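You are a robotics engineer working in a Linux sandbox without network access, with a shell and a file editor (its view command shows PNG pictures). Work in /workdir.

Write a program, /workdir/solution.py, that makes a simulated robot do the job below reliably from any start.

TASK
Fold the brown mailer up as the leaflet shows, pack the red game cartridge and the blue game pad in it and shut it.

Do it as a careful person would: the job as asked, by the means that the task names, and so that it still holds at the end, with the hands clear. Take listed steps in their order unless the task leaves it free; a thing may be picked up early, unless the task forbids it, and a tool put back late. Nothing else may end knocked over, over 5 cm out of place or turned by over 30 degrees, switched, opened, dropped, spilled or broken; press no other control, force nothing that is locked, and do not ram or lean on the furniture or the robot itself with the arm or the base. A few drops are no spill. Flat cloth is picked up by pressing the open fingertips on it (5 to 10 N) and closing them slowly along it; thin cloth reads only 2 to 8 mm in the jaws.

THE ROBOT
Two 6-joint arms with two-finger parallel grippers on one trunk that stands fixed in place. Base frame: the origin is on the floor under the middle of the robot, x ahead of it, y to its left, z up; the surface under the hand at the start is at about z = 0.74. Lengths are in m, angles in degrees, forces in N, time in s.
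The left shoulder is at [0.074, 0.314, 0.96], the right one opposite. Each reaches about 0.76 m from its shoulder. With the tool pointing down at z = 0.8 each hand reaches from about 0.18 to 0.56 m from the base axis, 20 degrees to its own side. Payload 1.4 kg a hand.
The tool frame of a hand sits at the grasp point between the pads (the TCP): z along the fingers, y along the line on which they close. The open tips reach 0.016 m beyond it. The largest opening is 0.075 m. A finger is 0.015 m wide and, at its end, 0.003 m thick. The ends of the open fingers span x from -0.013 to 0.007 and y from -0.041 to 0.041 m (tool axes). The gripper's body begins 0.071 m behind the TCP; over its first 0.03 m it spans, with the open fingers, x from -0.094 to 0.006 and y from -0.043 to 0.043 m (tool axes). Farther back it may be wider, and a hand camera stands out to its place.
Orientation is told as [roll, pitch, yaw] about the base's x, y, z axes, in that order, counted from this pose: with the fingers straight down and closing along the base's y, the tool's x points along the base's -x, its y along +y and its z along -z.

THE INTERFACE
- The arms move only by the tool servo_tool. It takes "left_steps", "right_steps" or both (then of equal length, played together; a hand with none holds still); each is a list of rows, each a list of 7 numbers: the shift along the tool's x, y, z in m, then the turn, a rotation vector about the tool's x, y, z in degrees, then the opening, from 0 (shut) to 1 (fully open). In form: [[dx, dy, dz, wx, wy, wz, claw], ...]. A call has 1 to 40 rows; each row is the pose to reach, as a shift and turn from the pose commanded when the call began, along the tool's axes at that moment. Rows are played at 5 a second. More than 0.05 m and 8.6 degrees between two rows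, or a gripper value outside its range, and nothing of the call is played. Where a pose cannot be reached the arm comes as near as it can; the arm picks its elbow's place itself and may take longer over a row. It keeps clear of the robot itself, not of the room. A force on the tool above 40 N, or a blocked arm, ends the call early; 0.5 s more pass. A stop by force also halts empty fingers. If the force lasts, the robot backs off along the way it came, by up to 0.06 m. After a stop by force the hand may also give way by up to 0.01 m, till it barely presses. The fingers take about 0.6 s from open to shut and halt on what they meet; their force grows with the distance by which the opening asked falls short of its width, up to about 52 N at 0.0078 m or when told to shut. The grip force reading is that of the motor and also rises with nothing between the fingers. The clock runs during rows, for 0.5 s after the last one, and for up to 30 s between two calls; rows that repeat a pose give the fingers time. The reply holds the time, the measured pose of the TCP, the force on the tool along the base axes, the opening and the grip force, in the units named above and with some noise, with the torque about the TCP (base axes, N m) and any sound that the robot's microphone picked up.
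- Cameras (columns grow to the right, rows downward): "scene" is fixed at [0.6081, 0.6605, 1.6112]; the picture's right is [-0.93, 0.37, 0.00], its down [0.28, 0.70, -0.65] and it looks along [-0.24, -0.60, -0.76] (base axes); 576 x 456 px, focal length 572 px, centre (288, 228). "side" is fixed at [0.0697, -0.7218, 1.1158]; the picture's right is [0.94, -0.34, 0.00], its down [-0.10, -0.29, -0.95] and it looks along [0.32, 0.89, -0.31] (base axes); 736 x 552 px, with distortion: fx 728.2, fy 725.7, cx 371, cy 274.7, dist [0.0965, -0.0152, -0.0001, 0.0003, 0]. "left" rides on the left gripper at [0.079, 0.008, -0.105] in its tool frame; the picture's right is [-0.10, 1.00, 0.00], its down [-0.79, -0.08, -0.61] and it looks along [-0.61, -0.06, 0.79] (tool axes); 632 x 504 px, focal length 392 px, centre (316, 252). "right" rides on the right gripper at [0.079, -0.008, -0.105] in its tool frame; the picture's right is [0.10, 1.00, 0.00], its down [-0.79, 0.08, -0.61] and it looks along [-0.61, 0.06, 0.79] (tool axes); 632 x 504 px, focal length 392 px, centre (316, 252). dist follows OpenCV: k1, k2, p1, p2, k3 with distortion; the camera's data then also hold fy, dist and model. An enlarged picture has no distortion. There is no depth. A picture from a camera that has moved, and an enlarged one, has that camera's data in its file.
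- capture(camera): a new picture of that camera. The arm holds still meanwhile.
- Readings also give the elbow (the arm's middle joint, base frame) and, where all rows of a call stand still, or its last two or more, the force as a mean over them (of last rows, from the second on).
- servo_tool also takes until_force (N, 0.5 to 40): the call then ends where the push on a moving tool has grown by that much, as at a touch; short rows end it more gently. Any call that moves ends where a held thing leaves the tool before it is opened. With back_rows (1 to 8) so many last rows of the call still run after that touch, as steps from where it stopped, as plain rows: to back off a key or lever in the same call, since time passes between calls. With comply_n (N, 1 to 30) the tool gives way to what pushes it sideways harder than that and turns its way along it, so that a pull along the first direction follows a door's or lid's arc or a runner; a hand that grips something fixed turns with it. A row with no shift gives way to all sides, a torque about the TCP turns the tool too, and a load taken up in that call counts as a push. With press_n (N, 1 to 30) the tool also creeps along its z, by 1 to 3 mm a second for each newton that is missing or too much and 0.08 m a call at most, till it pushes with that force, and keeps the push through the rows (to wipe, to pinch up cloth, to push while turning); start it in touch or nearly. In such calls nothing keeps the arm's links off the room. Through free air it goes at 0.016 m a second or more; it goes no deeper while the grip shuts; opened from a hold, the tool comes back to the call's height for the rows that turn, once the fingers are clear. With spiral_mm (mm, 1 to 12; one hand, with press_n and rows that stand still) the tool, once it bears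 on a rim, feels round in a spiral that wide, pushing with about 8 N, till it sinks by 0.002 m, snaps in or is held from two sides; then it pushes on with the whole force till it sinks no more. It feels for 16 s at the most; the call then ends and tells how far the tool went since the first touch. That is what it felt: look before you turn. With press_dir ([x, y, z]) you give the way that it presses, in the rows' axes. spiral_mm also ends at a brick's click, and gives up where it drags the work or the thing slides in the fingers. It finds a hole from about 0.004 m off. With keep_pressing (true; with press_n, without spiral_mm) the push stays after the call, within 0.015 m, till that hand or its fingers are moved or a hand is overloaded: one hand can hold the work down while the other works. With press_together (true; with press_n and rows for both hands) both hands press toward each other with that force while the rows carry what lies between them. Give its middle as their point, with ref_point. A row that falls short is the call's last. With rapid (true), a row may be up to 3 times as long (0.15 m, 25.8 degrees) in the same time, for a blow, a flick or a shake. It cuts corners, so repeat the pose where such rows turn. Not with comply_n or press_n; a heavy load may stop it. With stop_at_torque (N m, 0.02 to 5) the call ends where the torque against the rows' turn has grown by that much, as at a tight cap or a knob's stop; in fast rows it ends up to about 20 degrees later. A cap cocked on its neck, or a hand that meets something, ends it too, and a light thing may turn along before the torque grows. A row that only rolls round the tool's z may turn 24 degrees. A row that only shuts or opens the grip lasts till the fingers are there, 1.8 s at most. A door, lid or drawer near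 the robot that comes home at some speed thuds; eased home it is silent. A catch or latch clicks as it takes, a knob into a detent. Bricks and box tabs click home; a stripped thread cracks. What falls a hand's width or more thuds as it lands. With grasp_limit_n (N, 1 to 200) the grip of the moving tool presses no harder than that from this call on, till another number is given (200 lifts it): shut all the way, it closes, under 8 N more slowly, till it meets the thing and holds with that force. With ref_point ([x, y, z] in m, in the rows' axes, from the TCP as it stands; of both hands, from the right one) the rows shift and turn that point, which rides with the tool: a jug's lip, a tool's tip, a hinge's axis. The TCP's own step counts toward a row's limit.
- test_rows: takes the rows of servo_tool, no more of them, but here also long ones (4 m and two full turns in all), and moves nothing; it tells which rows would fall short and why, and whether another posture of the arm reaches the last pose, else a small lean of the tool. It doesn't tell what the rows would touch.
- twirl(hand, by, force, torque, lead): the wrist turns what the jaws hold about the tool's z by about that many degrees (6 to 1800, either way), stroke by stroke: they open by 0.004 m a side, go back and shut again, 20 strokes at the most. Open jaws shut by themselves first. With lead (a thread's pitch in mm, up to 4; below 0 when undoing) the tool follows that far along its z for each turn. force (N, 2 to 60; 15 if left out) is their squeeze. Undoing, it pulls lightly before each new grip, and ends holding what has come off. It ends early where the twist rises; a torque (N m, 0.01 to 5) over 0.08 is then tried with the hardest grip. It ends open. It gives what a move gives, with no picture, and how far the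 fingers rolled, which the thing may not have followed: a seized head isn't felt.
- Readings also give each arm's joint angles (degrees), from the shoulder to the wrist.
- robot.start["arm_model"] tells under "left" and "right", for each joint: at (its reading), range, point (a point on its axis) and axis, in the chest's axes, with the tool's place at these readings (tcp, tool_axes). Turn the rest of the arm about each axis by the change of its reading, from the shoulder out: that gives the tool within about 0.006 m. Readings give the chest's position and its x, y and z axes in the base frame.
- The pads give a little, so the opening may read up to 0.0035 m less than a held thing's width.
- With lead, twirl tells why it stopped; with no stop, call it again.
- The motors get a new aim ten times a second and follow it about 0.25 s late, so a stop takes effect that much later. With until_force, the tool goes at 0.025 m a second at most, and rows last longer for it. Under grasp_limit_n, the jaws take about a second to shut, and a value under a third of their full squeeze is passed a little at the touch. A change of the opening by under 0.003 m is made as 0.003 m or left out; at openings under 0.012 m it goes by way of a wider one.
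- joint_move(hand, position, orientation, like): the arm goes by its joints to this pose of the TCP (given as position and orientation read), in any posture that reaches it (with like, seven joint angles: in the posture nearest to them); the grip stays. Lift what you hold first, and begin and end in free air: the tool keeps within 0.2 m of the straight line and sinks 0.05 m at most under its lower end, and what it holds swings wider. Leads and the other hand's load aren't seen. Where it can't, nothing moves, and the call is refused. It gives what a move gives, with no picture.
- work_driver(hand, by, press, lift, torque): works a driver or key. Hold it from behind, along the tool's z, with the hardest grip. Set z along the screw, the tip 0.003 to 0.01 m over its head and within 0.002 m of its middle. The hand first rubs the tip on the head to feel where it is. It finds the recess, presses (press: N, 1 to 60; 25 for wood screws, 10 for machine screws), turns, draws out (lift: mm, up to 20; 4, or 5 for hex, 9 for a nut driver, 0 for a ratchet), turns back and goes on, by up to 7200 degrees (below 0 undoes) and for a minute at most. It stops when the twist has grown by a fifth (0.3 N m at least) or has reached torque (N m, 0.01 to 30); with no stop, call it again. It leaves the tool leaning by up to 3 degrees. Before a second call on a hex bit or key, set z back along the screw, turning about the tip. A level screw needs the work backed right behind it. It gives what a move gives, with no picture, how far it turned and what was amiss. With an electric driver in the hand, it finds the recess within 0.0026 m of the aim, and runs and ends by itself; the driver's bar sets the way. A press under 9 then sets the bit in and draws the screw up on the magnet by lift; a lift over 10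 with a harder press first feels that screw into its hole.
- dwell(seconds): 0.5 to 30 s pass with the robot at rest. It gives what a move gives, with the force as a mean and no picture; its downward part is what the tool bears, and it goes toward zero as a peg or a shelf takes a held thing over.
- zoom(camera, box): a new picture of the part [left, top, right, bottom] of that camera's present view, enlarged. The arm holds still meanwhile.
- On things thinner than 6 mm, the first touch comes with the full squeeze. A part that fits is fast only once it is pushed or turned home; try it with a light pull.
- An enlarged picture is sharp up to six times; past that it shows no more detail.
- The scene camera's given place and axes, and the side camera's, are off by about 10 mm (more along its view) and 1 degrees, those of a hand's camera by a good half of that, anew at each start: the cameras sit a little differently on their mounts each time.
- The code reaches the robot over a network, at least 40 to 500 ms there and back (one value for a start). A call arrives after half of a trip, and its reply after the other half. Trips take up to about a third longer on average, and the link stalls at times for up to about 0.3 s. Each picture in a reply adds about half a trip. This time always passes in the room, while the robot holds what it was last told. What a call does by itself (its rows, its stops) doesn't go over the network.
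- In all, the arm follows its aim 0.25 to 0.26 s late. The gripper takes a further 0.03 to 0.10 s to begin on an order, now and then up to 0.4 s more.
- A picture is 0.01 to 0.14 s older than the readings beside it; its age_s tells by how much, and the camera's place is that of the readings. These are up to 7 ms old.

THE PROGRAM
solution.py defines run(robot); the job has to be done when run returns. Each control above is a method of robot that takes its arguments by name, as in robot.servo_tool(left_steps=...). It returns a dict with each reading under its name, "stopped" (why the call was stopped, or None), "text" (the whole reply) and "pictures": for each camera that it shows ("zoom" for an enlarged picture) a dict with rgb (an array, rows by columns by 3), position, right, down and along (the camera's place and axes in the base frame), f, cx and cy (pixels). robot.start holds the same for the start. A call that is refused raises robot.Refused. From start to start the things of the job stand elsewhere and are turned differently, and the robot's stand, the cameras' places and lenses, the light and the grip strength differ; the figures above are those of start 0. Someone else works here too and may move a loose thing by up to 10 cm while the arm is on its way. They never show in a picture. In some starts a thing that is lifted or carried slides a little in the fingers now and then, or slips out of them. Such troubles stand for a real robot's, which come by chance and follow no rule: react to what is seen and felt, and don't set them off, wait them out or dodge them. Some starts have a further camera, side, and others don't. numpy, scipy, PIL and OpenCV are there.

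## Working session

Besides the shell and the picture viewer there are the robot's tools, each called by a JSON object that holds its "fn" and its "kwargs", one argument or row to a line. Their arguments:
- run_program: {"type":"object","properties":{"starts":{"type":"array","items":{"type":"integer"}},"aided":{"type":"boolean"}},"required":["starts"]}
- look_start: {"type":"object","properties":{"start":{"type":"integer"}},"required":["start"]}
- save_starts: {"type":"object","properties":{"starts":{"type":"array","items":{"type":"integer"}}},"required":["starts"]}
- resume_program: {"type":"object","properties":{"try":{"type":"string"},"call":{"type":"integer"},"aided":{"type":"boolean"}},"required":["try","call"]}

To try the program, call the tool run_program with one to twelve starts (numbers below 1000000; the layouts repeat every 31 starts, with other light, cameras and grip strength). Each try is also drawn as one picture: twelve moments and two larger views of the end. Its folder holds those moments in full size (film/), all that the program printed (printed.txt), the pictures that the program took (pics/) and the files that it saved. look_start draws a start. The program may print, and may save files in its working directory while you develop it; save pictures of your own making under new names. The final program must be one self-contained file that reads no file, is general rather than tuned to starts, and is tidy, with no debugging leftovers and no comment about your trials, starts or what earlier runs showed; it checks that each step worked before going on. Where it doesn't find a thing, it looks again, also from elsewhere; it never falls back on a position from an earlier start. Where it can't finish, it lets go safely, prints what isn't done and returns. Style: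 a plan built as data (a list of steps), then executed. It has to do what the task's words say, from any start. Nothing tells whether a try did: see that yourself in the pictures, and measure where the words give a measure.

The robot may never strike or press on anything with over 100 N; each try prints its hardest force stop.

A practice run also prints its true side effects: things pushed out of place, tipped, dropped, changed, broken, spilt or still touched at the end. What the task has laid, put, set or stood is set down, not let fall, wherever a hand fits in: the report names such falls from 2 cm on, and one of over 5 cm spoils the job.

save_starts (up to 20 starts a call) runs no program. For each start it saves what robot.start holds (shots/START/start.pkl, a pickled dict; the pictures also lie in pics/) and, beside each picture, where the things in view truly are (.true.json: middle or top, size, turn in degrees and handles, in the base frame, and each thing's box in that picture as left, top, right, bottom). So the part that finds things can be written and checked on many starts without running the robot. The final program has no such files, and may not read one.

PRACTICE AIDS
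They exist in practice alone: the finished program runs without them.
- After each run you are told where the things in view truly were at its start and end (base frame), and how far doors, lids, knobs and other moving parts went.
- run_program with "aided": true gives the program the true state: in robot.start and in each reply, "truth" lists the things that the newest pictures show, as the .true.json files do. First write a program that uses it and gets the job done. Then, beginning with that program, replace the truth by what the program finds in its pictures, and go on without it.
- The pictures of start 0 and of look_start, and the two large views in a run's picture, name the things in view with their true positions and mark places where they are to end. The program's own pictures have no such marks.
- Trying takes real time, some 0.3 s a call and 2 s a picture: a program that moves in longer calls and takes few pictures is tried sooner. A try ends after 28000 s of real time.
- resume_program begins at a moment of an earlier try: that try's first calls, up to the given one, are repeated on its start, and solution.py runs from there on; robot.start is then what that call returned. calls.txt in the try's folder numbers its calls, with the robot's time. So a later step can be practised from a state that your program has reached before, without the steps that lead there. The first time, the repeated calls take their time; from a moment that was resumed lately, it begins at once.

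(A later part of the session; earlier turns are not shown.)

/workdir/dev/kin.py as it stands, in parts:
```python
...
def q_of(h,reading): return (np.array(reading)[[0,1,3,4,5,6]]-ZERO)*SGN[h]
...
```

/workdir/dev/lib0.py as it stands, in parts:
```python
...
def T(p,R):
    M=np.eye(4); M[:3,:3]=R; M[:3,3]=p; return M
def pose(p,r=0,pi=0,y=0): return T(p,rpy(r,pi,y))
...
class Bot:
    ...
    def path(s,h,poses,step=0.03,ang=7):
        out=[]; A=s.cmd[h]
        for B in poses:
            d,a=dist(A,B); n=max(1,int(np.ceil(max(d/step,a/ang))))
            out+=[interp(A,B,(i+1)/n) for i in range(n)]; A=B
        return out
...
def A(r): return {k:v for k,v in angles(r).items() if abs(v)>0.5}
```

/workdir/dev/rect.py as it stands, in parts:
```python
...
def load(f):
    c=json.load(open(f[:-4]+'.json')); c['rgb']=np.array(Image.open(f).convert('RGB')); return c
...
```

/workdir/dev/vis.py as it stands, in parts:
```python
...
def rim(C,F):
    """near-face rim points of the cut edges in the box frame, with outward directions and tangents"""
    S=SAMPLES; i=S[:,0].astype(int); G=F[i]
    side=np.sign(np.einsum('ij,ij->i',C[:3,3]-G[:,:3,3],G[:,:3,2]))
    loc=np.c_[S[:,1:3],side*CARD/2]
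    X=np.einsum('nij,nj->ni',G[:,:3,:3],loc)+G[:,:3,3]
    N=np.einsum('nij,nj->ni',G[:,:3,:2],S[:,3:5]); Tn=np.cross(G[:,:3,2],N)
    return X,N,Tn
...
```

View /workdir/pics/f.png

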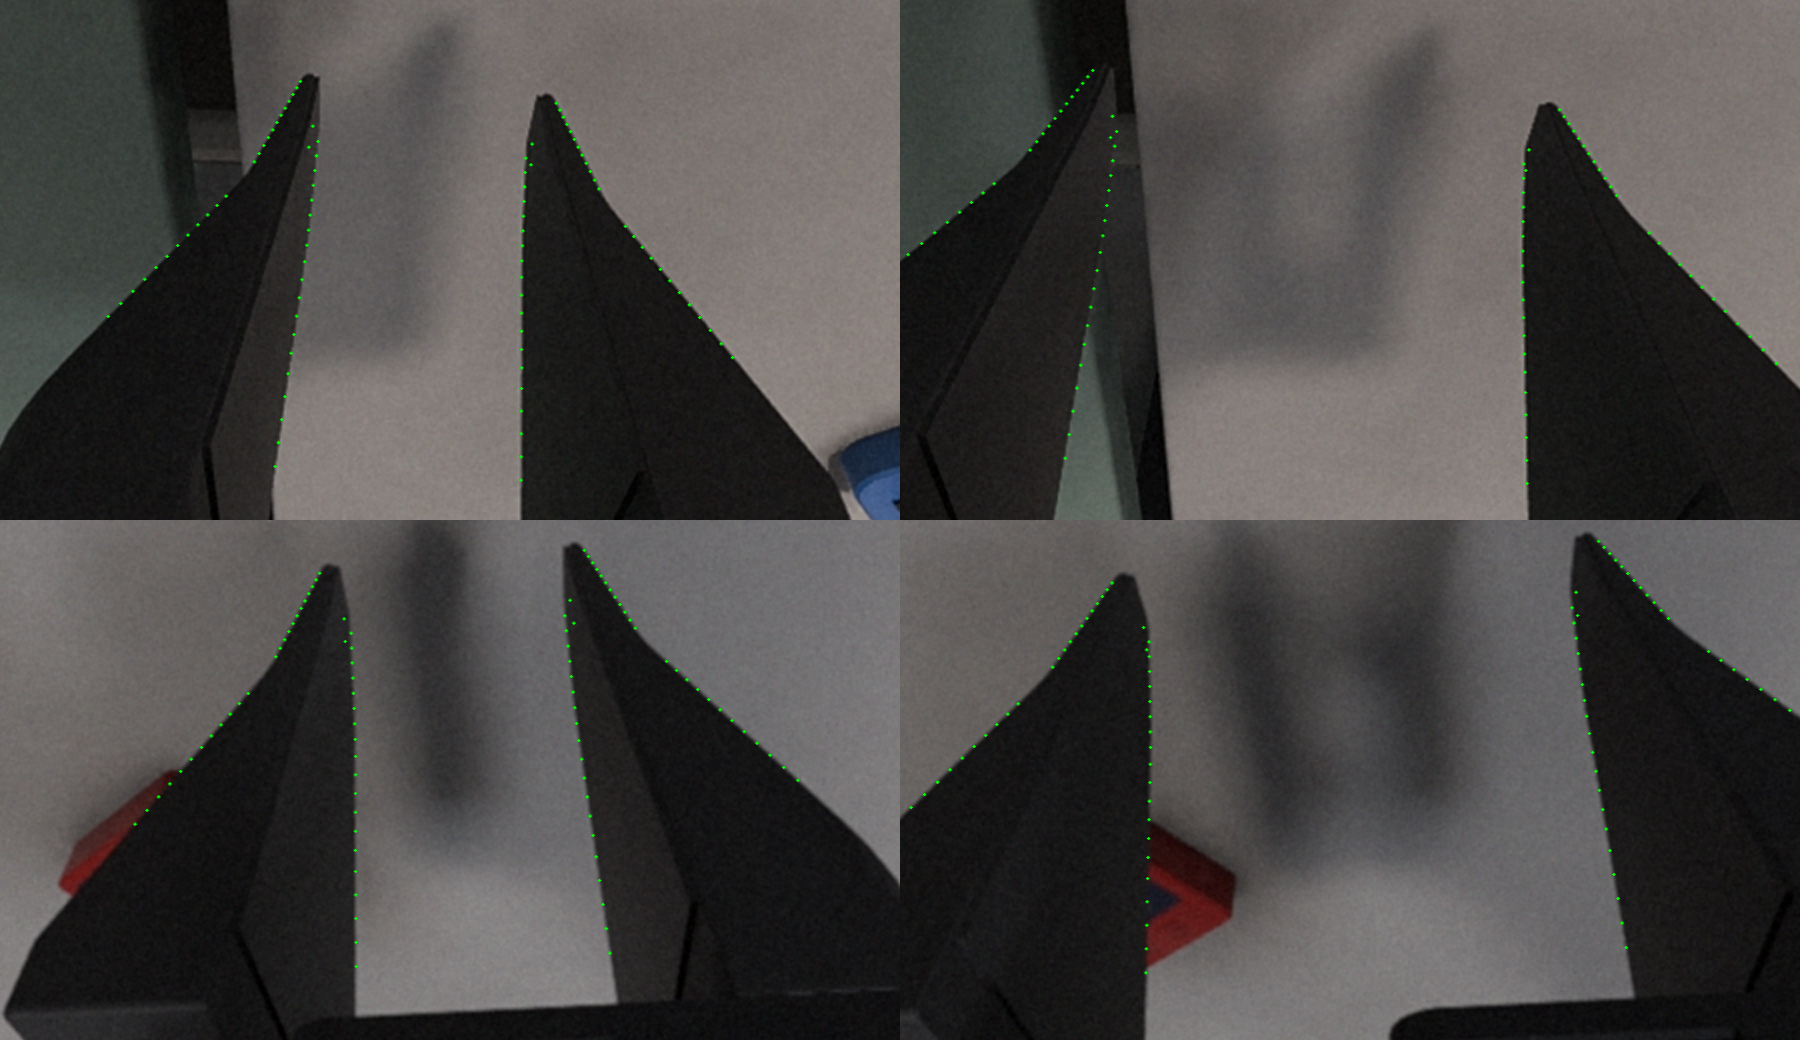

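```bash
mkdir -p /workdir/src && cd /workdir/src && cat > a_geom.py <<'E'
import cv2
import numpy as np
from scipy.ndimage import map_coordinates
from scipy.spatial.transform import Rotation

# ---------------------------------------------------------------- geometry (mm, degrees)

TABLE = 740.0
HANDS = ("left", "right")
OTHER = {"left": "right", "right": "left"}
SIDE = {"left": 1, "right": -1}


def shift(x=0.0, y=0.0, z=0.0):
    m = np.eye(4)
    m[:3, 3] = x, y, z
    return m


def spin(axis, angle):
    """Turn about the x, y or z axis (0, 1, 2)."""
    m = np.eye(4)
    i, j = (axis + 1) % 3, (axis + 2) % 3
    m[i, i] = m[j, j] = cos(angle)
    m[j, i] = sin(angle)
    m[i, j] = -m[j, i]
    return m


def sin(angle):
    return np.sin(np.radians(angle))


def cos(angle):
    return np.cos(np.radians(angle))


def atan2(y, x):
    return np.degrees(np.arctan2(y, x))


def wrap(angle):
    return (angle + 180) % 360 - 180


def motion(v):
    """Pose from a shift and a rotation vector."""
    m = shift(*v[:3])
    m[:3, :3] = cv2.Rodrigues(np.radians(np.asarray(v[3:6], float)))[0]
    return m


def twist(m):
    """Shift and rotation vector of a pose."""
    return np.r_[m[:3, 3], Rotation.from_matrix(m[:3, :3]).as_rotvec(degrees=True)]


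def inverse(m):
    n = np.eye(4)
    n[:3, :3] = m[:3, :3].T
    n[:3, 3] = -m[:3, 3] @ m[:3, :3]
    return n


def place(m, points):
    return np.asarray(points, float) @ m[:3, :3].T + m[:3, 3]


def between(a, b, part):
    return a @ motion(twist(inverse(a) @ b) * part)


def unit(v):
    return v / (np.linalg.norm(v, axis=-1, keepdims=True) + 1e-12)


def norm(v):
    return np.linalg.norm(v, axis=-1)


# ---------------------------------------------------------------- the arms

LINKS = [((0, 0, 0), 2), ((20, 0, 0), 1), ((0, 0, 264), 1), ((245, 0, 60), 1), ((74, 0, 0), 2), ((0, 0, 0), 0)]
FLANGE = shift(166.3, 0, -44.1) @ spin(1, 90)
JOINT_LOW = np.array([-148, -88, -88, -88, -88, -118])
JOINT_HIGH = np.array([148, 118, 85, 88, 88, 118])
DOWN = spin(1, 180)


def arm_base(hand):
    return shift(60, 300 * SIDE[hand], 960)


def arm_frames(hand, q):
    """Frames of the six joints and of the tool."""
    frames = [arm_base(hand)]
    for (offset, axis), angle in zip(LINKS, q):
        frames.append(frames[-1] @ shift(*offset) @ spin(axis, angle))
    return frames[1:] + [frames[-1] @ FLANGE]


def joints_for(hand, tool):
    """Joint angles for a tool pose, and the room left to the nearest limit (below 0: out of reach)."""
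    wrist = inverse(arm_base(hand)) @ tool @ inverse(FLANGE)
    x, y, z = wrist[:3, 3]
    q1 = atan2(y, x)
    rest = spin(2, -q1) @ wrist
    q5 = atan2(rest[1, 0], np.hypot(rest[0, 0], rest[2, 0]))
    pitch = wrap(atan2(-rest[2, 0], rest[0, 0]) - 90) + 90
    roll = spin(2, -q5) @ spin(1, -pitch) @ rest
    r, h = np.hypot(x, y) - 20 - 74 * cos(pitch), z + 74 * sin(pitch)
    upper, fore, span = 264.0, np.hypot(245, 60), np.hypot(r, h)
    lift, bend = np.degrees(np.arccos(np.clip([(upper ** 2 + span ** 2 - fore ** 2) / (2 * upper * span),
                                               (span ** 2 - upper ** 2 - fore ** 2) / (2 * upper * fore)], -1, 1)))
    q2, q3 = atan2(r, h) - lift, bend - atan2(245, 60)
    q = np.array([q1, q2, q3, pitch - q2 - q3, q5, atan2(roll[2, 1], roll[1, 1])])
    return q, min((q - JOINT_LOW).min(), (JOINT_HIGH - q).min(), upper + fore - span)


def read_pose(reply, hand):
    m = shift(*np.multiply(reply[hand + "_position"], 1000))
    m[:3, :3] = Rotation.from_euler("xyz", reply[hand + "_orientation"], degrees=True).as_matrix()
    return m @ DOWN
E
cat > b_model.py <<'E'
from a_geom import *

# ---------------------------------------------------------------- the mailer
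# Mailer frame: origin under the middle of the base, x to the right, y toward the lid, z up.
# A panel is (parent, point on its crease, axis about which it folds in, outline on the flat blank).

CARD = 2.8


def _arc(x, y, radius, start, end):
    return [(x + radius * cos(a), y + radius * sin(a)) for a in np.linspace(start, end, 6)]


def _panels():
    panels = {
        "base": (None, (0, 0), (0, 0), [(-83.3, -49), (83.3, -49), (83.3, 49), (-83.3, 49)]),
        "front": ("base", (0, -49), (-1, 0),
                  [(80, -49), (-80, -49), (-80, -107), *_arc(0, -107, 11, 180, 0), (80, -107)]),
        "back": ("base", (0, 49), (1, 0), [(-80, 49), (80, 49), (80, 107), (-80, 107)]),
        "lid": ("back", (0, 107), (1, 0), [(-72, 107), (72, 107), (72, 201.4), (-72, 201.4)]),
        "flap": ("lid", (0, 201.4), (1, 0),
                 [(-67.5, 201.4), (67.5, 201.4), *_arc(45.5, 231, 22, 0, 90), *_arc(-45.5, 231, 22, 90, 180)])}
    ear = [(80, 52), (121, 52), (124.5, 56), (124.5, 88.5), (100, 103.5), (80, 105)]
    right_half = {
        "back ear": ("back", 80, ear),
        "front ear": ("front", 80, [(x, -y) for x, y in ear[::-1]]),
        "outer wall": ("base", 83.3, [(83.3, -50), (141.3, -50), (141.3, 50), (83.3, 50)]),
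        "wall top": ("outer wall", 141.3, [(141.3, -46), (148, -46), (148, 46), (141.3, 46)]),
        "inner wall": ("wall top", 148, [(148, -46), (202.5, -43), (202.5, -9), (204.6, -9),
                                         (204.6, 9), (202.5, 9), (202.5, 43), (148, 46)]),
        "wing": ("lid", 72, [(72, 109.6), (79.2, 110.4), (90.4, 115.4), (100.5, 123.5), (111.6, 135.6),
                             (120.5, 149.8), (120.5, 177.3), (72, 194.5)])}
    for sign, side in ((1, "right "), (-1, "left ")):
        for name, (parent, crease, outline) in right_half.items():
            panels[side + name] = (parent if parent in panels else side + parent, (sign * crease, 0), (0, -sign),
                                   [(sign * x, y) for x, y in outline[::sign]])
    return panels


PANELS = _panels()
PANEL = {name: i for i, name in enumerate(PANELS)}
CREASES = list(PANELS)[1:]
SLOTS = [[(s * 74.5, -10.5), (s * 74.5, 10.5), (s * 79, 10.5), (s * 79, -10.5)][::s] for s in (1, -1)]


def panel_frames(angles):
    """For each panel, the pose that takes its place on the flat blank (mid-plane) into the mailer frame."""
    frames = [shift(z=CARD / 2)]
    for (parent, (x, y), axis, _), angle in zip(list(PANELS.values())[1:], angles):
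        fold = spin(abs(axis[1]), angle * sum(axis))
        fold[:3, 3] = (x, y, 0) - fold[:3, :3] @ (x, y, 0)
        frames.append(frames[PANEL[parent]] @ fold)
    return np.array(frames)


def _panel_map():
    image = np.full((800, 880), -1, np.int8)
    for name, (*_, outline) in PANELS.items():
        cv2.fillPoly(image, [np.round((np.array(outline) + (220, 120)) * 32).astype(np.int32)], PANEL[name], shift=4)
    return image


PANEL_MAP = _panel_map()


def panel_at(points):
    """Number of the panel at points of the flat blank, or -1."""
    u = np.clip((points[..., 0] + 220.25) * 2, 0, 879).astype(int)
    v = np.clip((points[..., 1] + 120.25) * 2, 0, 799).astype(int)
    return PANEL_MAP[v, u]


def _rims(spacing=4.0):
    """Points along the panels' edges on both faces: panel, point, outward direction and neighbouring panel."""
    rows = []
    for panel, outline in [(PANEL[name], p[3]) for name, p in PANELS.items()] + [(0, slot) for slot in SLOTS]:
        corners = np.array(outline, float)
        for a, b in zip(corners, np.roll(corners, -1, 0)):
            count = int(round(norm(b - a) / spacing))
            out = unit(b - a)[::-1] * (1, -1)
            for part in (np.arange(count) + 0.5) / max(count, 1):
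                point = a + (b - a) * part
                beyond = -1 if outline in SLOTS else panel_at(point + 0.9 * out)
                rows += [(panel, *point, face * CARD / 2, *out, 0, beyond) for face in (1, -1)]
    rows = np.array(rows)
    return rows[:, 0].astype(int), rows[:, 1:4], rows[:, 4:7], rows[:, 7].astype(int)


RIM_PANEL, RIM_POINT, RIM_OUT, RIM_BEYOND = _rims()
E
cat > /tmp/t.py <<'E'
import sys; sys.path[:0]=['/workdir/src','/workdir/dev']
import b_model as m, kin, lib0, numpy as np, pickle, model
print(len(m.RIM_PANEL), m.CREASES)
st=pickle.load(open('/workdir/shots/5/start.pkl','rb'))
for h in m.HANDS:
    M=m.read_pose(st,h); q,r=m.joints_for(h,M); print(q,r,kin.q_of(h,st[h+'_joint angles'])); print(m.twist(m.inverse(m.arm_frames(h,q)[-1])@M))
a=np.random.rand(16)*90
print(abs(m.panel_frames(a)-model.panel_frames(dict(zip(model.NAMES[1:],a)))).max())
print(st['arm_model']['left'], st['arm_model']['right'])
E
python3 /tmp/t.py
```

```text
2566 ['front', 'back', 'lid', 'flap', 'right back ear', 'right front ear', 'right outer wall', 'right wall top', 'right inner wall', 'right wing', 'left back ear', 'left front ear', 'left outer wall', 'left wall top', 'left inner wall', 'left wing']
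[30.2274  5.7656 14.8241 69.1235  0.2963 30.0278] 18.876477284192873 [30.2  5.7 14.9 69.1  0.3 30. ]
[ 0.  0.  0. -0. -0. -0.]
[-36.418    4.2192  10.5295  75.055   -0.6012 -36.5201] 12.945034017750189 [-36.5   4.2  10.5  75.1  -0.6 -36.6]
[-0. -0.  0.  0. -0.  0.]
4.263256414560601e-14
{'at': [-30.22, 5.73, 0.0, 104.85, 69.13, 90.32, -30.03], 'range': [[-148.0, 173.0], [-88.0, 118.0], [0.0, 0.0], [2.0, 175.0], [-88.0, 88.0], [2.0, 178.0], [-118.0, 118.0]], 'point': [[0.06, 0.3, -0.0409], [0.0773, 0.31, 0.0], [0.0773, 0.31, 0.0], [0.1001, 0.3233, 0.2627], [0.3165, 0.4494, 0.2327], [0.3509, 0.4695, 0.1589], [0.3169, 0.4498, 0.1234]], 'axis': [[0.0, 0.0, -1.0], [-0.5033, 0.8641, 0.0], [0.0, 0.0, 0.0], [-0.5033, 0.8641, 0.0], [-0.5033, 0.8641, 0.0], [0.8641, 0.5033, 0.0049], [-0.0015, -0.0073, 1.0]], 'slides': [False, False, False, False, False, False, False], 'tcp': [0.273, 0.4506, -0.0076], 'tool_axes': [[-1.0, -0.0034, -0.0015], [-0.0034, 1.0, 0.0073], [0.0015, 0.0073, -1.0]]} {'at': [-36.45, 4.2, 0.0, 100.54, 75.07, 90.58, -36.61], 'range': [[-148.0, 173.0], [-88.0, 118.0], [0.0, 0.0], [2.0, 175.0], [-88.0, 88.0], [2.0, 178.0], [-118.0, 118.0]], 'point': [[0.06, -0.3, -0.0409], [0.0761, -0.3119, 0.0], [0.0761, -0.3119, 0.0], [0.0917, -0.3234, 0.2633], [0.2945, -0.4732, 0.259], [0.3265, -0.4968, 0.1851], [0.2946, -0.4737, 0.1497]], 'axis': [[0.0, 0.0, 1.0], [0.5941, 0.8044, 0.0], [0.0, 0.0, 0.0], [0.5941, 0.8044, 0.0], [0.5941, 0.8044, 0.0], [-0.8044, 0.5941, -0.0032], [-0.0034, -0.01, -0.9999]], 'slides': [False, False, False, False, False, False, False], 'tcp': [0.2502, -0.4751, 0.0188], 'tool_axes': [[-1.0, -0.0027, 0.0034], [-0.0027, 0.9999, -0.01], [-0.0034, -0.01, -0.9999]]}
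```

```bash
cd /workdir/src && cat > c_see.py <<'E'
from b_model import *

# ---------------------------------------------------------------- seeing


def camera_pose(picture):
    """The camera's pose as the robot tells it."""
    u, _, v = np.linalg.svd(np.array([picture["right"], picture["down"], picture["along"]]).T)
    m = shift(*np.multiply(picture["position"], 1000))
    m[:3, :3] = u @ v
    return m


def pixels(picture, points):
    """Pixel places of points that are given in the camera's frame."""
    depth = np.maximum(points[..., 2:], 1.0)
    return points[..., :2] / depth * picture["f"] + (picture["cx"] - 0.5, picture["cy"] - 0.5)


def sample(image, where):
    return cv2.remap(image, where.astype(np.float32), None, cv2.INTER_LINEAR, borderMode=cv2.BORDER_REPLICATE)


def across(picture, points, along):
    """Unit normals, in the picture, of edges that run through points."""
    return unit(pixels(picture, points + along) - pixels(picture, points))[:, ::-1] * (1, -1)


# Outline of one finger as its camera sees it, from the middle of its pad: ends, points, way out.
FINGER_EDGES = [((6, 2.85, 14), (6, 7.08, -10), 12, (0, 1, 0)), ((6.1, 8.99, -16), (6.1, 19.01, -40), 12, (0, 1, 0)),
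                ((-8, -0.17, 12), (-20.43, 0, -2), 8, (0, -1, 0)), ((-20.43, 0, -2), (-45.61, 1.75, -30), 12, (0, -1, 0)),
                ((6, 0.6, 15.9), (6, 1.8, 15.9), 3, (0, 0, 1))]
CAMERA_MOUNT = {hand: np.array([[-0.0977 * s, -0.7872, -0.6091, 79.4], [0.9952, -0.0772 * s, -0.0598 * s, 7.8 * s],
                                [0, -0.6118, 0.7909, -104.8], [0, 0, 0, 1]]) for hand, s in SIDE.items()}


def fit_mount(picture, hand, opening):
    """Where the hand's camera really sits on the tool, from the outline of the open fingers."""
    rows = [(np.add(a, (0, opening / 2, 0)) + np.subtract(b, a) * (k + 0.5) / n, unit(np.subtract(b, a)), out)
            for a, b, n, out in FINGER_EDGES for k in range(n)]
    points, along, out = (np.vstack([v, v * (1, -1, 1)]) for v in map(np.array, zip(*rows)))
    bright = cv2.GaussianBlur(np.log(picture["rgb"].max(2) + 25.0).astype(np.float32), (0, 0), 0.8)

    def seen(error, extra=0.0):
        return pixels(picture, place(inverse(CAMERA_MOUNT[hand] @ motion(error)), points + extra))

    error = np.zeros(6)
    normal = unit(seen(error, along) - seen(error))[:, ::-1] * (1, -1)
    normal *= np.sign((normal * (seen(error, out) - seen(error))).sum(1))[:, None]
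    slopes = np.array([seen(step) - seen(error) for step in np.eye(6)])
    grid = np.mgrid[-12:12.1:1, -12:12.1:1, -16:16.1:2].reshape(3, -1).T
    tried = seen(error) + np.einsum("gk,knc->gnc", grid, slopes[:3])
    score = np.clip(sample(bright, tried + 2.5 * normal) - sample(bright, tried - 2.5 * normal), -0.3, 0.3).sum(1)
    error[:3] = grid[score.argmax()]
    prior = np.diag(1 / np.array([8, 8, 10, 0.3, 0.3, 0.3]) ** 2)
    for reach in (7, 5, 3, 2, 2):
        offsets = np.arange(-reach, reach + 0.01, 0.25)
        spots = seen(error)[:, None] + offsets[:, None] * normal[:, None]
        rise = sample(bright, spots + 0.5 * normal[:, None]) - sample(bright, spots - 0.5 * normal[:, None])
        miss = offsets[rise.argmax(1)]
        weight = (rise.max(1) > 0.04) / (1 + (3 * miss / reach) ** 2) ** 2
        jac = np.array([((seen(error + step) - seen(error)) * normal).sum(1) for step in np.eye(6)]).T
        error = error + np.linalg.solve(jac.T * weight @ jac + prior, jac.T * weight @ miss - prior @ error)
    return CAMERA_MOUNT[hand] @ motion(error), np.mean((abs(miss) <= 0.75) & (weight > 0))
E
cat > /tmp/t.py <<'E'
import sys,time; sys.path[:0]=['/workdir/src']
from c_see import *
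import pickle
np.set_printoptions(precision=2,suppress=True,linewidth=150)
for s,h,w,p,C,d in pickle.load(open('/tmp/fing.pkl','rb')):
    if w<5: continue
    t=time.time(); M,q=fit_mount(p,h,2*w); print(s,h,round(w),twist(inverse(CAMERA_MOUNT[h])@M),round(q,2),twist(inverse(CAMERA_MOUNT[h])@C@motion(d)),round(time.time()-t,2))
E=[]
for s in range(31):
    st=pickle.load(open(f'/workdir/shots/{s}/start.pkl','rb'))
    for h in HANDS:
        if h not in st['pictures']: print(s,h,'none'); continue
        M,q=fit_mount(st['pictures'][h],h,st[h+'_opening']*1000); E.append([*twist(inverse(CAMERA_MOUNT[h])@M),q])
        qq,_=joints_for(h,read_pose(st,h)); J=np.array(st[h+'_joint angles'])
        if abs(qq[1]-J[1])>0.3 or abs(abs(qq[0])-abs(J[0]))>.3: print('stand',s,h,qq,J,st['chest position'])
E=np.array(E); print(E.mean(0),E.std(0),abs(E).max(0),np.sort(E[:,-1]))
E
python3 /tmp/t.py
```

```text
22 right 19 [ 1.2  -7.13  4.63  0.51 -0.07 -0.07] 0.96 [ 3.07 -6.56  3.4   0.45 -0.07  0.02] 0.08
22 right 37 [ 1.2  -7.24  4.06  0.43 -0.07 -0.12] 0.83 [ 2.75 -6.2   3.27  0.46  0.    0.06] 0.04
22 left 19 [-3.29  0.2   9.53  0.34 -0.18 -0.03] 1.0 [-3.21  0.06  8.62 -0.04 -0.28 -0.19] 0.04
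22 left 37 [-3.43  0.16  8.59  0.25 -0.14 -0.  ] 0.98 [-3.22 -0.02  8.61 -0.03 -0.26 -0.22] 0.04
9 right 19 [-2.64 -2.29 10.45  0.29 -0.14 -0.03] 0.99 [-3.36 -3.01 10.8   0.11 -0.33 -0.03] 0.04
9 right 38 [-2.96 -2.39  9.93  0.19 -0.04 -0.08] 0.93 [-3.35 -3.08 10.7   0.13 -0.34 -0.04] 0.04
9 left 19 [0.86 0.63 3.64 0.06 0.01 0.23] 0.99 [ 0.15 -1.4   4.03 -0.19  0.03  0.06] 0.04
9 left 38 [ 0.72  0.55  3.07 -0.06  0.05  0.21] 0.96 [ 0.24 -1.43  3.88 -0.19  0.    0.1 ] 0.04
56 right 19 [-4.48 -2.76  0.58  0.17 -0.3   0.04] 1.0 [-4.64 -3.83 -1.19 -0.45 -0.24 -0.  ] 0.04
56 right 38 [-5.05 -2.95 -0.    0.02 -0.11 -0.01] 0.98 [-4.66 -3.68 -1.27 -0.37 -0.25  0.1 ] 0.04
56 left 19 [-1.98 -7.9   0.96  0.17 -0.16  0.14] 0.96 [-1.59 -7.82 -0.72  0.13 -0.3  -0.03] 0.04
56 left 38 [-2.36 -7.9   0.37  0.12 -0.06  0.03] 0.95 [-1.52 -7.83 -0.76  0.12 -0.35 -0.08] 0.04
[ 0.17 -0.14 -0.08  0.24 -0.02 -0.03  0.97] [3.72 3.3  6.72 0.25 0.13 0.24 0.03] [ 9.75  7.58 13.48  0.66  0.35  0.55  1.  ] [0.86 0.88 0.88 0.9  0.93 0.93 0.94 0.95 0.95 0.95 0.95 0.95 0.95 0.95 0.95 0.95 0.96 0.96 0.96 0.96 0.96 0.96 0.97 0.97 0.97 0.97 0.97 0.97 0.97
 0.97 0.97 0.98 0.98 0.98 0.98 0.98 0.98 0.98 0.98 0.98 0.98 0.98 0.98 0.98 0.98 0.98 0.98 0.99 0.99 0.99 0.99 0.99 0.99 1.   1.   1.   1.   1.
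 1.   1.   1.   1.  ]
```

```bash
cd /workdir/src && cat > /tmp/t.py <<'E'
import sys,time; sys.path[:0]=['/workdir/src']
from c_see import *
import pickle
np.set_printoptions(precision=4,suppress=True,linewidth=150)
for h in HANDS:
    E=[]
    for s in range(31):
        st=pickle.load(open(f'/workdir/shots/{s}/start.pkl','rb'))
        E.append(twist(inverse(CAMERA_MOUNT[h])@inverse(read_pose(st,h))@camera_pose(st['pictures'][h])))
    E=np.array(E); print(E.mean(0),E.std(0)); print(CAMERA_MOUNT[h]@motion(E.mean(0)))
st,log=pickle.load(open('/workdir/runs/011_start22/log.pkl','rb'))
for L in log[:12]:
    h,_,r,p=L[:4]; q=joints_for(h,read_pose(r,h))[0]
    print(twist(inverse(CAMERA_MOUNT[h])@inverse(read_pose(r,h))@camera_pose(p)).round(2), (read_pose(r,h)[:3,3]-arm_frames(h,__import__('numpy').array(r[h+'_joint angles'])[[0,1,3,4,5,6]]*[1,1,1,1,-1,1]-[0,0,90,0,-90,0])[-1][:3,3]).round(2))
E
python3 /tmp/t.py
```

```text
[-0.1048 -0.2394  0.6837 -0.0215  0.0035  0.0027] [0.4921 0.5276 0.3491 0.0664 0.0565 0.0533]
[[  -0.0977   -0.787    -0.6094   79.1823]
 [   0.9952   -0.0772   -0.0598    7.6733]
 [  -0.0001   -0.6121    0.7907 -104.1128]
 [   0.        0.        0.        1.    ]]
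[-0.0598  0.4646  0.1681 -0.0202 -0.005   0.0088] [0.7335 0.6654 1.1283 0.0644 0.0655 0.0521]
[[   0.0975   -0.787    -0.6094   78.926 ]
 [   0.9952    0.077     0.0597   -7.8136]
 [  -0.       -0.6121    0.7907 -104.9513]
 [   0.        0.        0.        1.    ]]
[ 1.2   0.37 -0.18 -0.06 -0.09 -0.08] [-0.11  0.29 -0.13]
[ 1.5   0.47 -0.28 -0.06 -0.09 -0.1 ] [ 0.17 -0.21 -0.19]
[ 1.18  0.82 -0.41 -0.05 -0.02 -0.05] [-0.18  0.01 -0.07]
[ 1.74 -0.16  0.03 -0.08 -0.05 -0.08] [ 0.07 -0.1   0.16]
[ 0.28  1.02  1.15  0.04 -0.06 -0.09] [ 0.19 -0.54 -0.33]
[ 0.13  1.16  0.31 -0.   -0.1  -0.07] [ 0.46 -0.24 -0.32]
[-0.    1.05  0.99  0.05 -0.08 -0.08] [ 0.16  0.23 -0.03]
[ 0.49  0.94  1.37  0.05 -0.09 -0.09] [ 0.28 -0.14 -0.02]
[-0.49  1.06  0.6   0.05 -0.03 -0.05] [0.15 0.64 0.3 ]
[ 1.06  0.6   1.18  0.02 -0.06 -0.12] [-0.3   0.02 -0.37]
[ 1.2  -0.26  1.21  0.01 -0.06 -0.12] [ 0.14 -0.07  0.39]
[ 0.7   0.23  1.1   0.01  0.03 -0.08] [0.06 0.09 0.14]
```

```bash
cd /workdir/src && cat > /tmp/t.py <<'E'
import sys,time; sys.path[:0]=['/workdir/src']
from c_see import *
import pickle
from scipy.optimize import least_squares
np.set_printoptions(precision=2,suppress=True,linewidth=150)
for s in (22,9,56):
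  st,log=pickle.load(open(f'/workdir/runs/011_start{s}/log.pkl','rb'))
  for hh in HANDS:
    D=[(read_pose(L[2],hh),camera_pose(L[3])) for L in log if L[0]==hh]
    def res(x): return np.ravel([twist(inverse(shift(*x[6:9])@M@CAMERA_MOUNT[hh]@motion(x[:6]))@C)*[1,1,1,3,3,3] for M,C in D])
    r=least_squares(res,np.zeros(9)); print(s,hh,r.x,res(r.x).reshape(-1,6).std(0))
E
python3 /tmp/t.py
```

```text
22 left [-0.03  0.03  0.11 -0.11 -0.03 -0.03  0.7   0.6  -0.8 ] [0.21 0.19 0.17 0.11 0.13 0.15]
22 right [ 0.11  0.07  0.07 -0.02 -0.05 -0.09  0.08  1.23  0.56] [0.2  0.19 0.25 0.16 0.12 0.08]
9 left [-0.21  0.02  0.11  0.01  0.01 -0.07 -0.51  0.03 -0.64] [0.2  0.3  0.24 0.16 0.11 0.13]
9 right [-0.09  0.44 -0.29  0.01 -0.01  0.01 -0.33 -0.65 -0.02] [0.21 0.21 0.31 0.13 0.13 0.1 ]
56 left [ 0.06  0.25  0.23  0.05  0.02 -0.   -0.93  0.18 -0.77] [0.2  0.17 0.23 0.12 0.12 0.13]
56 right [ 0.07  0.15  0.09  0.    0.02  0.05 -0.97 -0.63  0.42] [0.14 0.14 0.17 0.13 0.1  0.08]
```

```bash
cd /workdir/src && cat > d_belief.py <<'E'
from c_see import *

# ---------------------------------------------------------------- what is known of the mailer and the arms

POSE, ANGLES, PLAY = slice(0, 6), slice(6, 22), slice(22, 28)
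ARM = {"left": slice(28, 45), "right": slice(45, 62)}
ARM_SPREAD = [1.5, 1.0, 1.0, 2.5, 2.5, 2.5, 2, 2, 2, 0.3, 0.3, 0.6, 0.6, 0.6, 0.15, 0.15, 0.15]
JOINT_SAG = np.array([0, 0.04, 0.12, 0.35, 0.6, 0.6])


def gravity_sag(hand, q):
    """How far the arm's own weight bends each joint beyond its reading."""
    frames = arm_frames(hand, q)
    spots = np.array([f[:3, 3] for f in frames[2:5]] + [place(frames[6], (-30, 0, -80))]) / 1000
    weights = np.outer([10.5, 6.4, 3.9, 6.9], (0, 0, -1))
    return JOINT_SAG * [np.cross(spots - f[:3, 3] / 1000, weights)[max(j - 2, 0) + (j > 1) - (j == 5):].sum(0) @ f[:3, axis]
                        for j, (f, (_, axis)) in enumerate(zip(frames, LINKS))]


class Belief:
    """Mean and covariance of the mailer's pose, its crease angles and the errors of both arms."""

    def __init__(self, mounts):
        self.mounts = mounts
        self.x = np.zeros(62)
        self.cov = np.diag(np.r_[np.zeros(28), ARM_SPREAD, ARM_SPREAD] ** 2)

    def mailer(self, x=None):
        p = (self.x if x is None else x)[POSE]
        return shift(p[0], p[1], TABLE + p[3]) @ spin(2, p[2]) @ spin(0, p[4]) @ spin(1, p[5])

    def angle(self, crease):
        return self.x[ANGLES][CREASES.index(crease)]

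    def _base_error(self, hand, x):
        return arm_base(hand) @ motion([*x[ARM[hand]][6:11], 0]) @ inverse(arm_base(hand))

    def true_tool(self, hand, reading):
        q = joints_for(hand, reading)[0]
        return self._tool(hand, q + gravity_sag(hand, q), self.x)

    def _tool(self, hand, q, x):
        return self._base_error(hand, x) @ arm_frames(hand, q + x[ARM[hand]][:6] + x[PLAY])[-1]

    def _camera(self, hand, q, x):
        return self._tool(hand, q, x) @ self.mounts[hand] @ motion(x[ARM[hand]][11:])

    def command_for(self, hand, tool):
        """The reading at which the tool truly has this pose, and the room to the arm's limits there."""
        q = joints_for(hand, inverse(self._base_error(hand, self.x)) @ tool)[0]
        reading = arm_frames(hand, q - gravity_sag(hand, q) - self.x[ARM[hand]][:6])[-1]
        return reading, min(joints_for(hand, reading)[1], joints_for(hand, tool)[1])

    def loosen(self, index, spread, value=None):
        """Forget what was known of one number."""
        self.cov[index, :] = self.cov[:, index] = 0
        self.cov[index, index] = spread ** 2
        if value is not None:
            self.x[index] = value

    def expect(self, crease, angle, spread):
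        self.loosen(ANGLES.start + CREASES.index(crease), spread, angle)

    def jostle(self, distance, angle):
        self.cov[POSE, POSE] += np.diag(np.array([distance, distance, angle, 0, 0, 0]) ** 2)

    def _views(self, hand, q, x):
        """Poses that take each panel from the flat blank into the camera's frame."""
        return inverse(self._camera(hand, q, x)) @ self.mailer(x) @ panel_frames(x[ANGLES])

    def _edges_in_view(self, picture, views, angles, hidden):
        """Numbers of the rim points that show in the picture."""
        g = views[RIM_PANEL]
        eyes = -np.einsum("pij,pi->pj", views[:, :3, :3], views[:, :3, 3])
        toward = unit(eyes[RIM_PANEL] - RIM_POINT)
        face, cut = toward[:, 2] * np.sign(RIM_POINT[:, 2]), (toward * RIM_OUT).sum(1)
        bend = np.abs(np.r_[0, angles])[np.maximum(RIM_PANEL, RIM_BEYOND)]
        keep = np.where(RIM_BEYOND < 0, (face > 0.05) | (cut > 0.15), (bend > 35) & (RIM_POINT[:, 2] < 0) & (face > 0.05))
        points = np.einsum("nij,nj->ni", g[:, :3, :3], RIM_POINT) + g[:, :3, 3]
        at = pixels(picture, points)
        size = np.array(hidden.shape[::-1])
        keep &= (points[:, 2] > 50) & (at > 6).all(1) & (at < size - 7).all(1)
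        keep[keep] = ~hidden[at[keep, 1].astype(int), at[keep, 0].astype(int)]
        chosen = np.flatnonzero(keep)
        clear = np.ones(len(chosen), bool)
        for panel, (view, eye) in enumerate(zip(views, eyes)):
            local = (points[chosen] - view[:3, 3]) @ view[:3, :3]
            for level in (-0.4 * CARD, 0.4 * CARD):
                part = (level - eye[2]) / (local[:, 2] - eye[2] + 1e-9)
                hit = panel_at(eye + part[:, None] * (local - eye)) == panel
                clear &= ~(hit & (part > 0) & (part < 0.995) & (RIM_PANEL[chosen] != panel))
        return chosen[clear], (face > 0.05)[chosen[clear]]

    def see(self, picture, hand, reading):
        """Fit the mailer's edges to a picture of a hand's camera."""
        q = joints_for(hand, reading)[0]
        q = q + gravity_sag(hand, q)
        for index in range(PLAY.start, PLAY.stop):
            self.loosen(index, 0.15, 0.0)
        rgb = cv2.GaussianBlur(picture["rgb"].astype(np.float32), (0, 0), 0.9)
        shade = np.dstack([np.log(rgb.mean(2) + 12), 3 * (rgb[..., 0] - rgb[..., 2]) / (rgb[..., 0] + rgb[..., 2] + 24)])
        hidden = robot_mask(rgb)
        values, vectors = np.linalg.eigh(self.cov)
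        root = vectors[:, values > 1e-8] * np.sqrt(values[values > 1e-8])
        own = np.r_[0:28, ARM[hand]]
        own = own[np.diag(self.cov)[own] > 1e-8]
        start, z = self.x.copy(), np.zeros(root.shape[1])
        for blur in (10, 6, 3, 1.5, 0, 0, 0):
            x = start + root @ z
            views = self._views(hand, q, x)
            rims, near = self._edges_in_view(picture, views, x[ANGLES], hidden)
            if len(rims) < 20:
                return None
            panel, point = RIM_PANEL[rims], np.c_[RIM_POINT[rims], np.ones(len(rims))]
            points = np.einsum("nij,nj->ni", views[panel, :3], point)
            along = np.einsum("nij,nj->ni", views[panel, :3, :3], np.cross(RIM_OUT[rims], (0, 0, 1)))
            at, normal = pixels(picture, points), across(picture, points, along)
            moved = np.array([self._views(hand, q, x + 0.01 * np.eye(62)[i]) for i in own])
            moved = pixels(picture, np.einsum("knij,nj->kni", moved[:, panel, :3], point))
            jac = ((moved - at) * normal).sum(2).T / 0.01 @ root[own]
            share = np.clip(norm(pixels(picture, points + along) - at) / 2, 0.1, 1)
            reach = 4 if not blur else int(min(7 * blur, 3 * norm(jac).max()) + 4)
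            offsets = np.arange(-reach, reach + 0.01, 0.5)
            strength = edge_strength(shade, hidden, at, normal, offsets)
            if blur:
                z = self._scan(z, jac, strength * share[:, None], offsets, blur)
            else:
                z, information, found = self._settle(z, jac, strength, share, offsets)
        self.x = start + root @ z
        self.cov = root @ np.linalg.solve(information, root.T)
        self.last = dict(at=at, normal=normal, found=found, rims=rims, play=self.x[PLAY].copy(), near=near, views=self._views(hand, q, self.x))
        self.x[PLAY] = 0
        return found.mean()

    @staticmethod
    def _scan(z, jac, strength, offsets, blur):
        """Search along the ways in which the picture can differ most from what is expected."""
        strength = cv2.GaussianBlur(cv2.dilate(strength.astype(np.float32), np.ones((1, 2 * int(blur) + 1))), (0, 1), blur)
        strength -= np.median(strength, axis=1, keepdims=True) * 0.5
        sizes, ways = np.linalg.eigh(jac.T @ jac)
        ways = [way for way in ways.T[::-1][:12] if np.percentile(abs(jac @ way), 98) > 0.4 * blur]
        rows, step = np.arange(len(jac)), np.zeros_like(z)
        for way in ways * 3:
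            span = min(3.5, offsets[-1] / np.percentile(abs(jac @ way), 98))
            tried = step + np.linspace(-span, span, 41)[:, None] * way
            index = np.clip(np.round((tried @ jac.T - offsets[0]) * 2), 0, len(offsets) - 1).astype(int)
            step = tried[np.argmax(strength[rows, index].sum(1) - 0.75 * ((z + tried) ** 2).sum(1))]
        return z + step

    @staticmethod
    def _settle(z, jac, strength, share, offsets):
        """Least squares on the nearest edge to each rim point."""
        inner = strength[:, 1:-1]
        peaks = (inner >= strength[:, :-2]) & (inner > strength[:, 2:])
        best = np.argmax(inner * peaks * np.exp(-(offsets[1:-1] / 2.5) ** 2), axis=1) + 1
        rows = np.arange(len(best))
        before, top, after = (strength[rows, best + k] for k in (-1, 0, 1))
        miss = offsets[best] + 0.25 * np.clip((before - after) / (before - 2 * top + after - 1e-9), -1, 1)
        step = np.zeros_like(z)
        for _ in range(4):
            weight = peaks[rows, best - 1] * (top > 0.2) * top * share / (1 + ((miss - jac @ step) / 1.5) ** 2) ** 2 / 2.5 ** 2
            information = jac.T * weight @ jac + np.eye(len(z))
            step = np.linalg.solve(information, jac.T * weight @ miss - z)
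        return z + step, information, (weight > 0) & (abs(miss - jac @ step) < 1.5)


def robot_mask(rgb):
    """The robot's hands: large, dark and without colour."""
    level = np.percentile(rgb.max(2), 85)
    dark = (rgb.max(2) < 0.42 * level) & (rgb[..., 0] - rgb[..., 2] < 0.2 * rgb[..., 0] + 3)
    dark = cv2.morphologyEx(dark.astype(np.uint8), cv2.MORPH_OPEN, np.ones((9, 9)))
    return cv2.dilate(dark, np.ones((11, 11))) > 0


def edge_strength(shade, hidden, at, normal, offsets):
    """For each point, how clearly (0 to 1) an edge runs along it at each offset across it."""
    spots = at[:, None] + np.r_[offsets[0] - 1, offsets[0] - 0.5, offsets, offsets[-1] + 0.5, offsets[-1] + 1][:, None] * normal[:, None]
    along = (normal[:, ::-1] * (1, -1))[:, None]
    profile = sum(sample(shade, spots + k * along) for k in (-3, -1.5, 0, 1.5, 3)) / 5
    rise = norm(profile[:, 4:] - profile[:, :-4])
    return rise ** 2 / (rise ** 2 + 0.1 ** 2) * (sample(hidden.astype(np.float32), spots[:, 2:-2]) < 0.5)
E
cat > /workdir/dev/dbg.py <<'E'
import sys,time,pickle; sys.path[:0]=['/workdir/src']
from d_belief import *
from PIL import Image
np.set_printoptions(precision=2,suppress=True,linewidth=170)
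def overlay(p,L,sc=1):
    im=cv2.resize(p['rgb'],None,fx=sc,fy=sc,interpolation=cv2.INTER_CUBIC)
    g=L['views'][RIM_PANEL[L['rims']]]; at=pixels(p,np.einsum('nij,nj->ni',g[:,:3,:3],RIM_POINT[L['rims']])+g[:,:3,3])
    for u,f in zip(at,L['found']): cv2.circle(im,tuple(int(x) for x in ((u+0.5)*sc-0.5)*16),16,(0,255,0) if f else (255,0,0),-1,cv2.LINE_AA,4)
    return im
def grid(ims,cols,name='/workdir/pics/m.png',w=None):
    if w: ims=[cv2.resize(i,(w,w*i.shape[0]//i.shape[1]),interpolation=cv2.INTER_AREA) for i in ims]
    ims=list(ims)+[ims[0]*0]*(-len(ims)%cols)
    Image.fromarray(np.vstack([np.hstack(ims[i:i+cols]) for i in range(0,len(ims),cols)])).save(name)
def truth(r,n):
    for t in r.get('truth',[]):
        if t['name']==n: return t
def start_belief(st,sp=(8,2)):
    b=Belief({h:fit_mount(st['pictures'][h],h,st[h+'_opening']*1000)[0] for h in HANDS})
    t=truth(st,'brown mailer')
    for i,(v,s) in enumerate(zip([t['centre'][0]*1000,t['centre'][1]*1000,t['yaw']],(sp[0],sp[0],sp[1]))): b.loosen(i,s,v)
    return b
E
cat > /tmp/t.py <<'E'
import sys; sys.path[:0]=['/workdir/dev']
from dbg import *
for s in (22,9,56):
    st,log=pickle.load(open(f'/workdir/runs/011_start{s}/log.pkl','rb')); b=start_belief(st); print(b.x[:3]); ims=[]
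    Ls=[L for L in log if L[1]=='blank']; Ls=[Ls[i//2+16*(i%2)] for i in range(32)]
    for L in Ls:
        h,_,r,p=L[:4]; M=read_pose(r,h); t=time.time(); A=inverse(b.mailer())@b.true_tool(h,M)
        q=b.see(p,h,M); A2=inverse(b.mailer())@b.true_tool(h,M)
        if q is None: print('none'); continue
        b.x[PLAY]=b.last['play']; A3=inverse(b.mailer())@b.true_tool(h,M); b.x[PLAY]=0
        if s==22 or q<0.7: print(h,round(q,2),len(b.last['rims']),b.last['play'],A3[:3,3]-A[:3,3],round(time.time()-t,2))
        ims.append(overlay(p,b.last))
    print(b.x[:3],'\n',b.x[ARM['left']],'\n',b.x[ARM['right']])
    if s==22: grid(ims[:12],4,w=474)
    pickle.dump(b,open(f'/tmp/b{s}.pkl','wb'))
E
python3 /tmp/t.py
```

```text
[398.  50. -93.]
right 0.99 363 [-0.   -0.01 -0.01  0.    0.    0.  ] [0.47 5.13 4.99] 0.26
left 0.97 269 [ 0.   -0.   -0.    0.    0.01  0.  ] [-3.83  2.91  1.27] 0.24
right 0.99 249 [-0.    0.02  0.05  0.06 -0.01 -0.  ] [ 1.18 -0.62 -1.08] 0.2
left 0.99 228 [-0.03 -0.04 -0.01  0.01  0.01 -0.  ] [2.01 0.04 1.71] 0.22
right 1.0 254 [ 0.01 -0.07 -0.    0.06  0.06  0.02] [-0.18 -0.44  1.05] 0.21
left 0.96 236 [ 0.03  0.02  0.05  0.02  0.03 -0.01] [-0.82 -0.27 -0.6 ] 0.14
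right 0.94 306 [ 0.1  -0.06  0.01  0.04  0.1  -0.04] [-1.1  -1.03  0.5 ] 0.14
left 0.94 334 [-0.04 -0.   -0.02 -0.01  0.03  0.04] [0.47 0.03 0.17] 0.15
right 0.95 253 [-0.   -0.01 -0.01 -0.02  0.   -0.01] [0.   0.05 0.12] 0.15
left 0.95 200 [ 0.04 -0.13 -0.03  0.05 -0.11 -0.06] [0.06 0.32 2.02] 0.13
right 0.89 327 [-0.06  0.06 -0.02 -0.05 -0.01 -0.03] [ 0.18  0.66 -0.49] 0.14
left 0.98 299 [ 0.03 -0.07 -0.08 -0.02 -0.05 -0.05] [0.39 1.07 1.02] 0.15
right 0.97 213 [ 0.    0.06  0.03 -0.   -0.04 -0.04] [ 0.33 -0.02 -1.01] 0.13
left 0.97 193 [ 0.14  0.1  -0.03 -0.08  0.07 -0.01] [-0.89  1.2  -0.84] 0.13
right 0.99 182 [ 0.11  0.05  0.03 -0.    0.01 -0.05] [-0.51 -1.16 -0.77] 0.14
left 0.96 103 [-0.04  0.    0.04 -0.    0.03  0.11] [-0.29 -0.35 -0.48] 0.12
right 1.0 191 [ 0.16 -0.02  0.02  0.02  0.08 -0.01] [-1.25 -1.44  0.21] 0.13
left 0.98 218 [ 0.1   0.04  0.01 -0.03  0.05  0.02] [-0.98  0.62 -0.45] 0.13
right 0.96 322 [ 0.04  0.02  0.02 -0.03 -0.01  0.07] [-0.49 -0.59 -0.49] 0.14
left 0.97 215 [ 0.06 -0.07 -0.02 -0.01 -0.17 -0.07] [0.09 0.28 1.4 ] 0.13
right 0.98 266 [ 0.09  0.01  0.01  0.   -0.01 -0.06] [-0.43 -0.68 -0.21] 0.13
left 0.98 137 [ 0.05 -0.07 -0.01  0.02  0.03 -0.01] [-0.59  0.31  0.66] 0.12
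right 0.97 263 [ 0.05  0.03  0.01  0.01  0.05 -0.01] [-0.21 -0.4  -0.08] 0.14
left 0.93 429 [-0.03  0.02 -0.05 -0.06 -0.13 -0.09] [0.85 0.15 0.35] 0.15
right 0.96 328 [-0.02 -0.05  0.01  0.01  0.03  0.08] [ 0.02 -0.04  0.37] 0.14
left 0.92 210 [ 0.2  -0.05 -0.1  -0.08  0.03 -0.08] [-0.59  1.99  0.43] 0.13
right 0.95 436 [ 0.08 -0.02  0.03  0.04 -0.   -0.07] [-0.14 -0.76 -0.02] 0.16
left 0.98 246 [ 0.13 -0.04  0.03  0.09  0.01 -0.04] [-1.3   0.19  0.35] 0.13
right 0.99 274 [-0.11 -0.03 -0.02 -0.   -0.05 -0.02] [0.71 0.97 0.3 ] 0.13
left 0.95 161 [-0.12 -0.03  0.01  0.01  0.02  0.08] [ 0.77 -0.6   0.18] 0.12
right 0.97 202 [ 0.   -0.02  0.01  0.02 -0.04 -0.02] [0.15 0.02 0.13] 0.21
left 0.9 284 [ 0.02  0.01 -0.   -0.01 -0.12 -0.04] [ 0.3  -0.09 -0.02] 0.22
[394.81  53.29 -93.05] 
 [-0.03  0.19 -0.15  0.97  1.67 -0.3   0.17 -0.27 -1.17  0.15 -0.82 -0.06 -0.05 -0.41 -0.29 -0.01 -0.  ] 
 [ 0.02 -0.19 -0.42  0.38  0.8   0.68  0.03  0.06 -0.79 -0.19 -0.36  0.02 -0.04 -0.16 -0.12  0.05  0.04]
[ 484.   60. -160.]
[ 483.58   48.69 -161.75] 
 [-1.07 -0.2  -0.33 -1.63 -1.08  1.9  -1.04  0.21 -0.33  0.14 -0.36  0.15 -0.25  0.14 -0.14 -0.01 -0.03] 
 [-0.63  0.02 -0.6   2.94 -2.89  0.19  1.07  0.5  -0.28  0.18 -0.08 -0.38 -0.4  -0.06 -0.23 -0.07  0.01]
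[378. -53. -82.]
[383.44 -63.57 -84.27] 
 [-1.89 -0.35 -0.7  -3.87  0.16 -0.27 -1.28  1.09 -0.32 -0.05 -0.29  0.06  0.03 -0.11 -0.09 -0.08 -0.07] 
 [-1.99 -0.04 -0.08  1.02 -0.24  1.02  0.94 -0.43 -1.14 -0.12 -0.58 -0.01  0.02 -0.24 -0.32 -0.06 -0.04]
```

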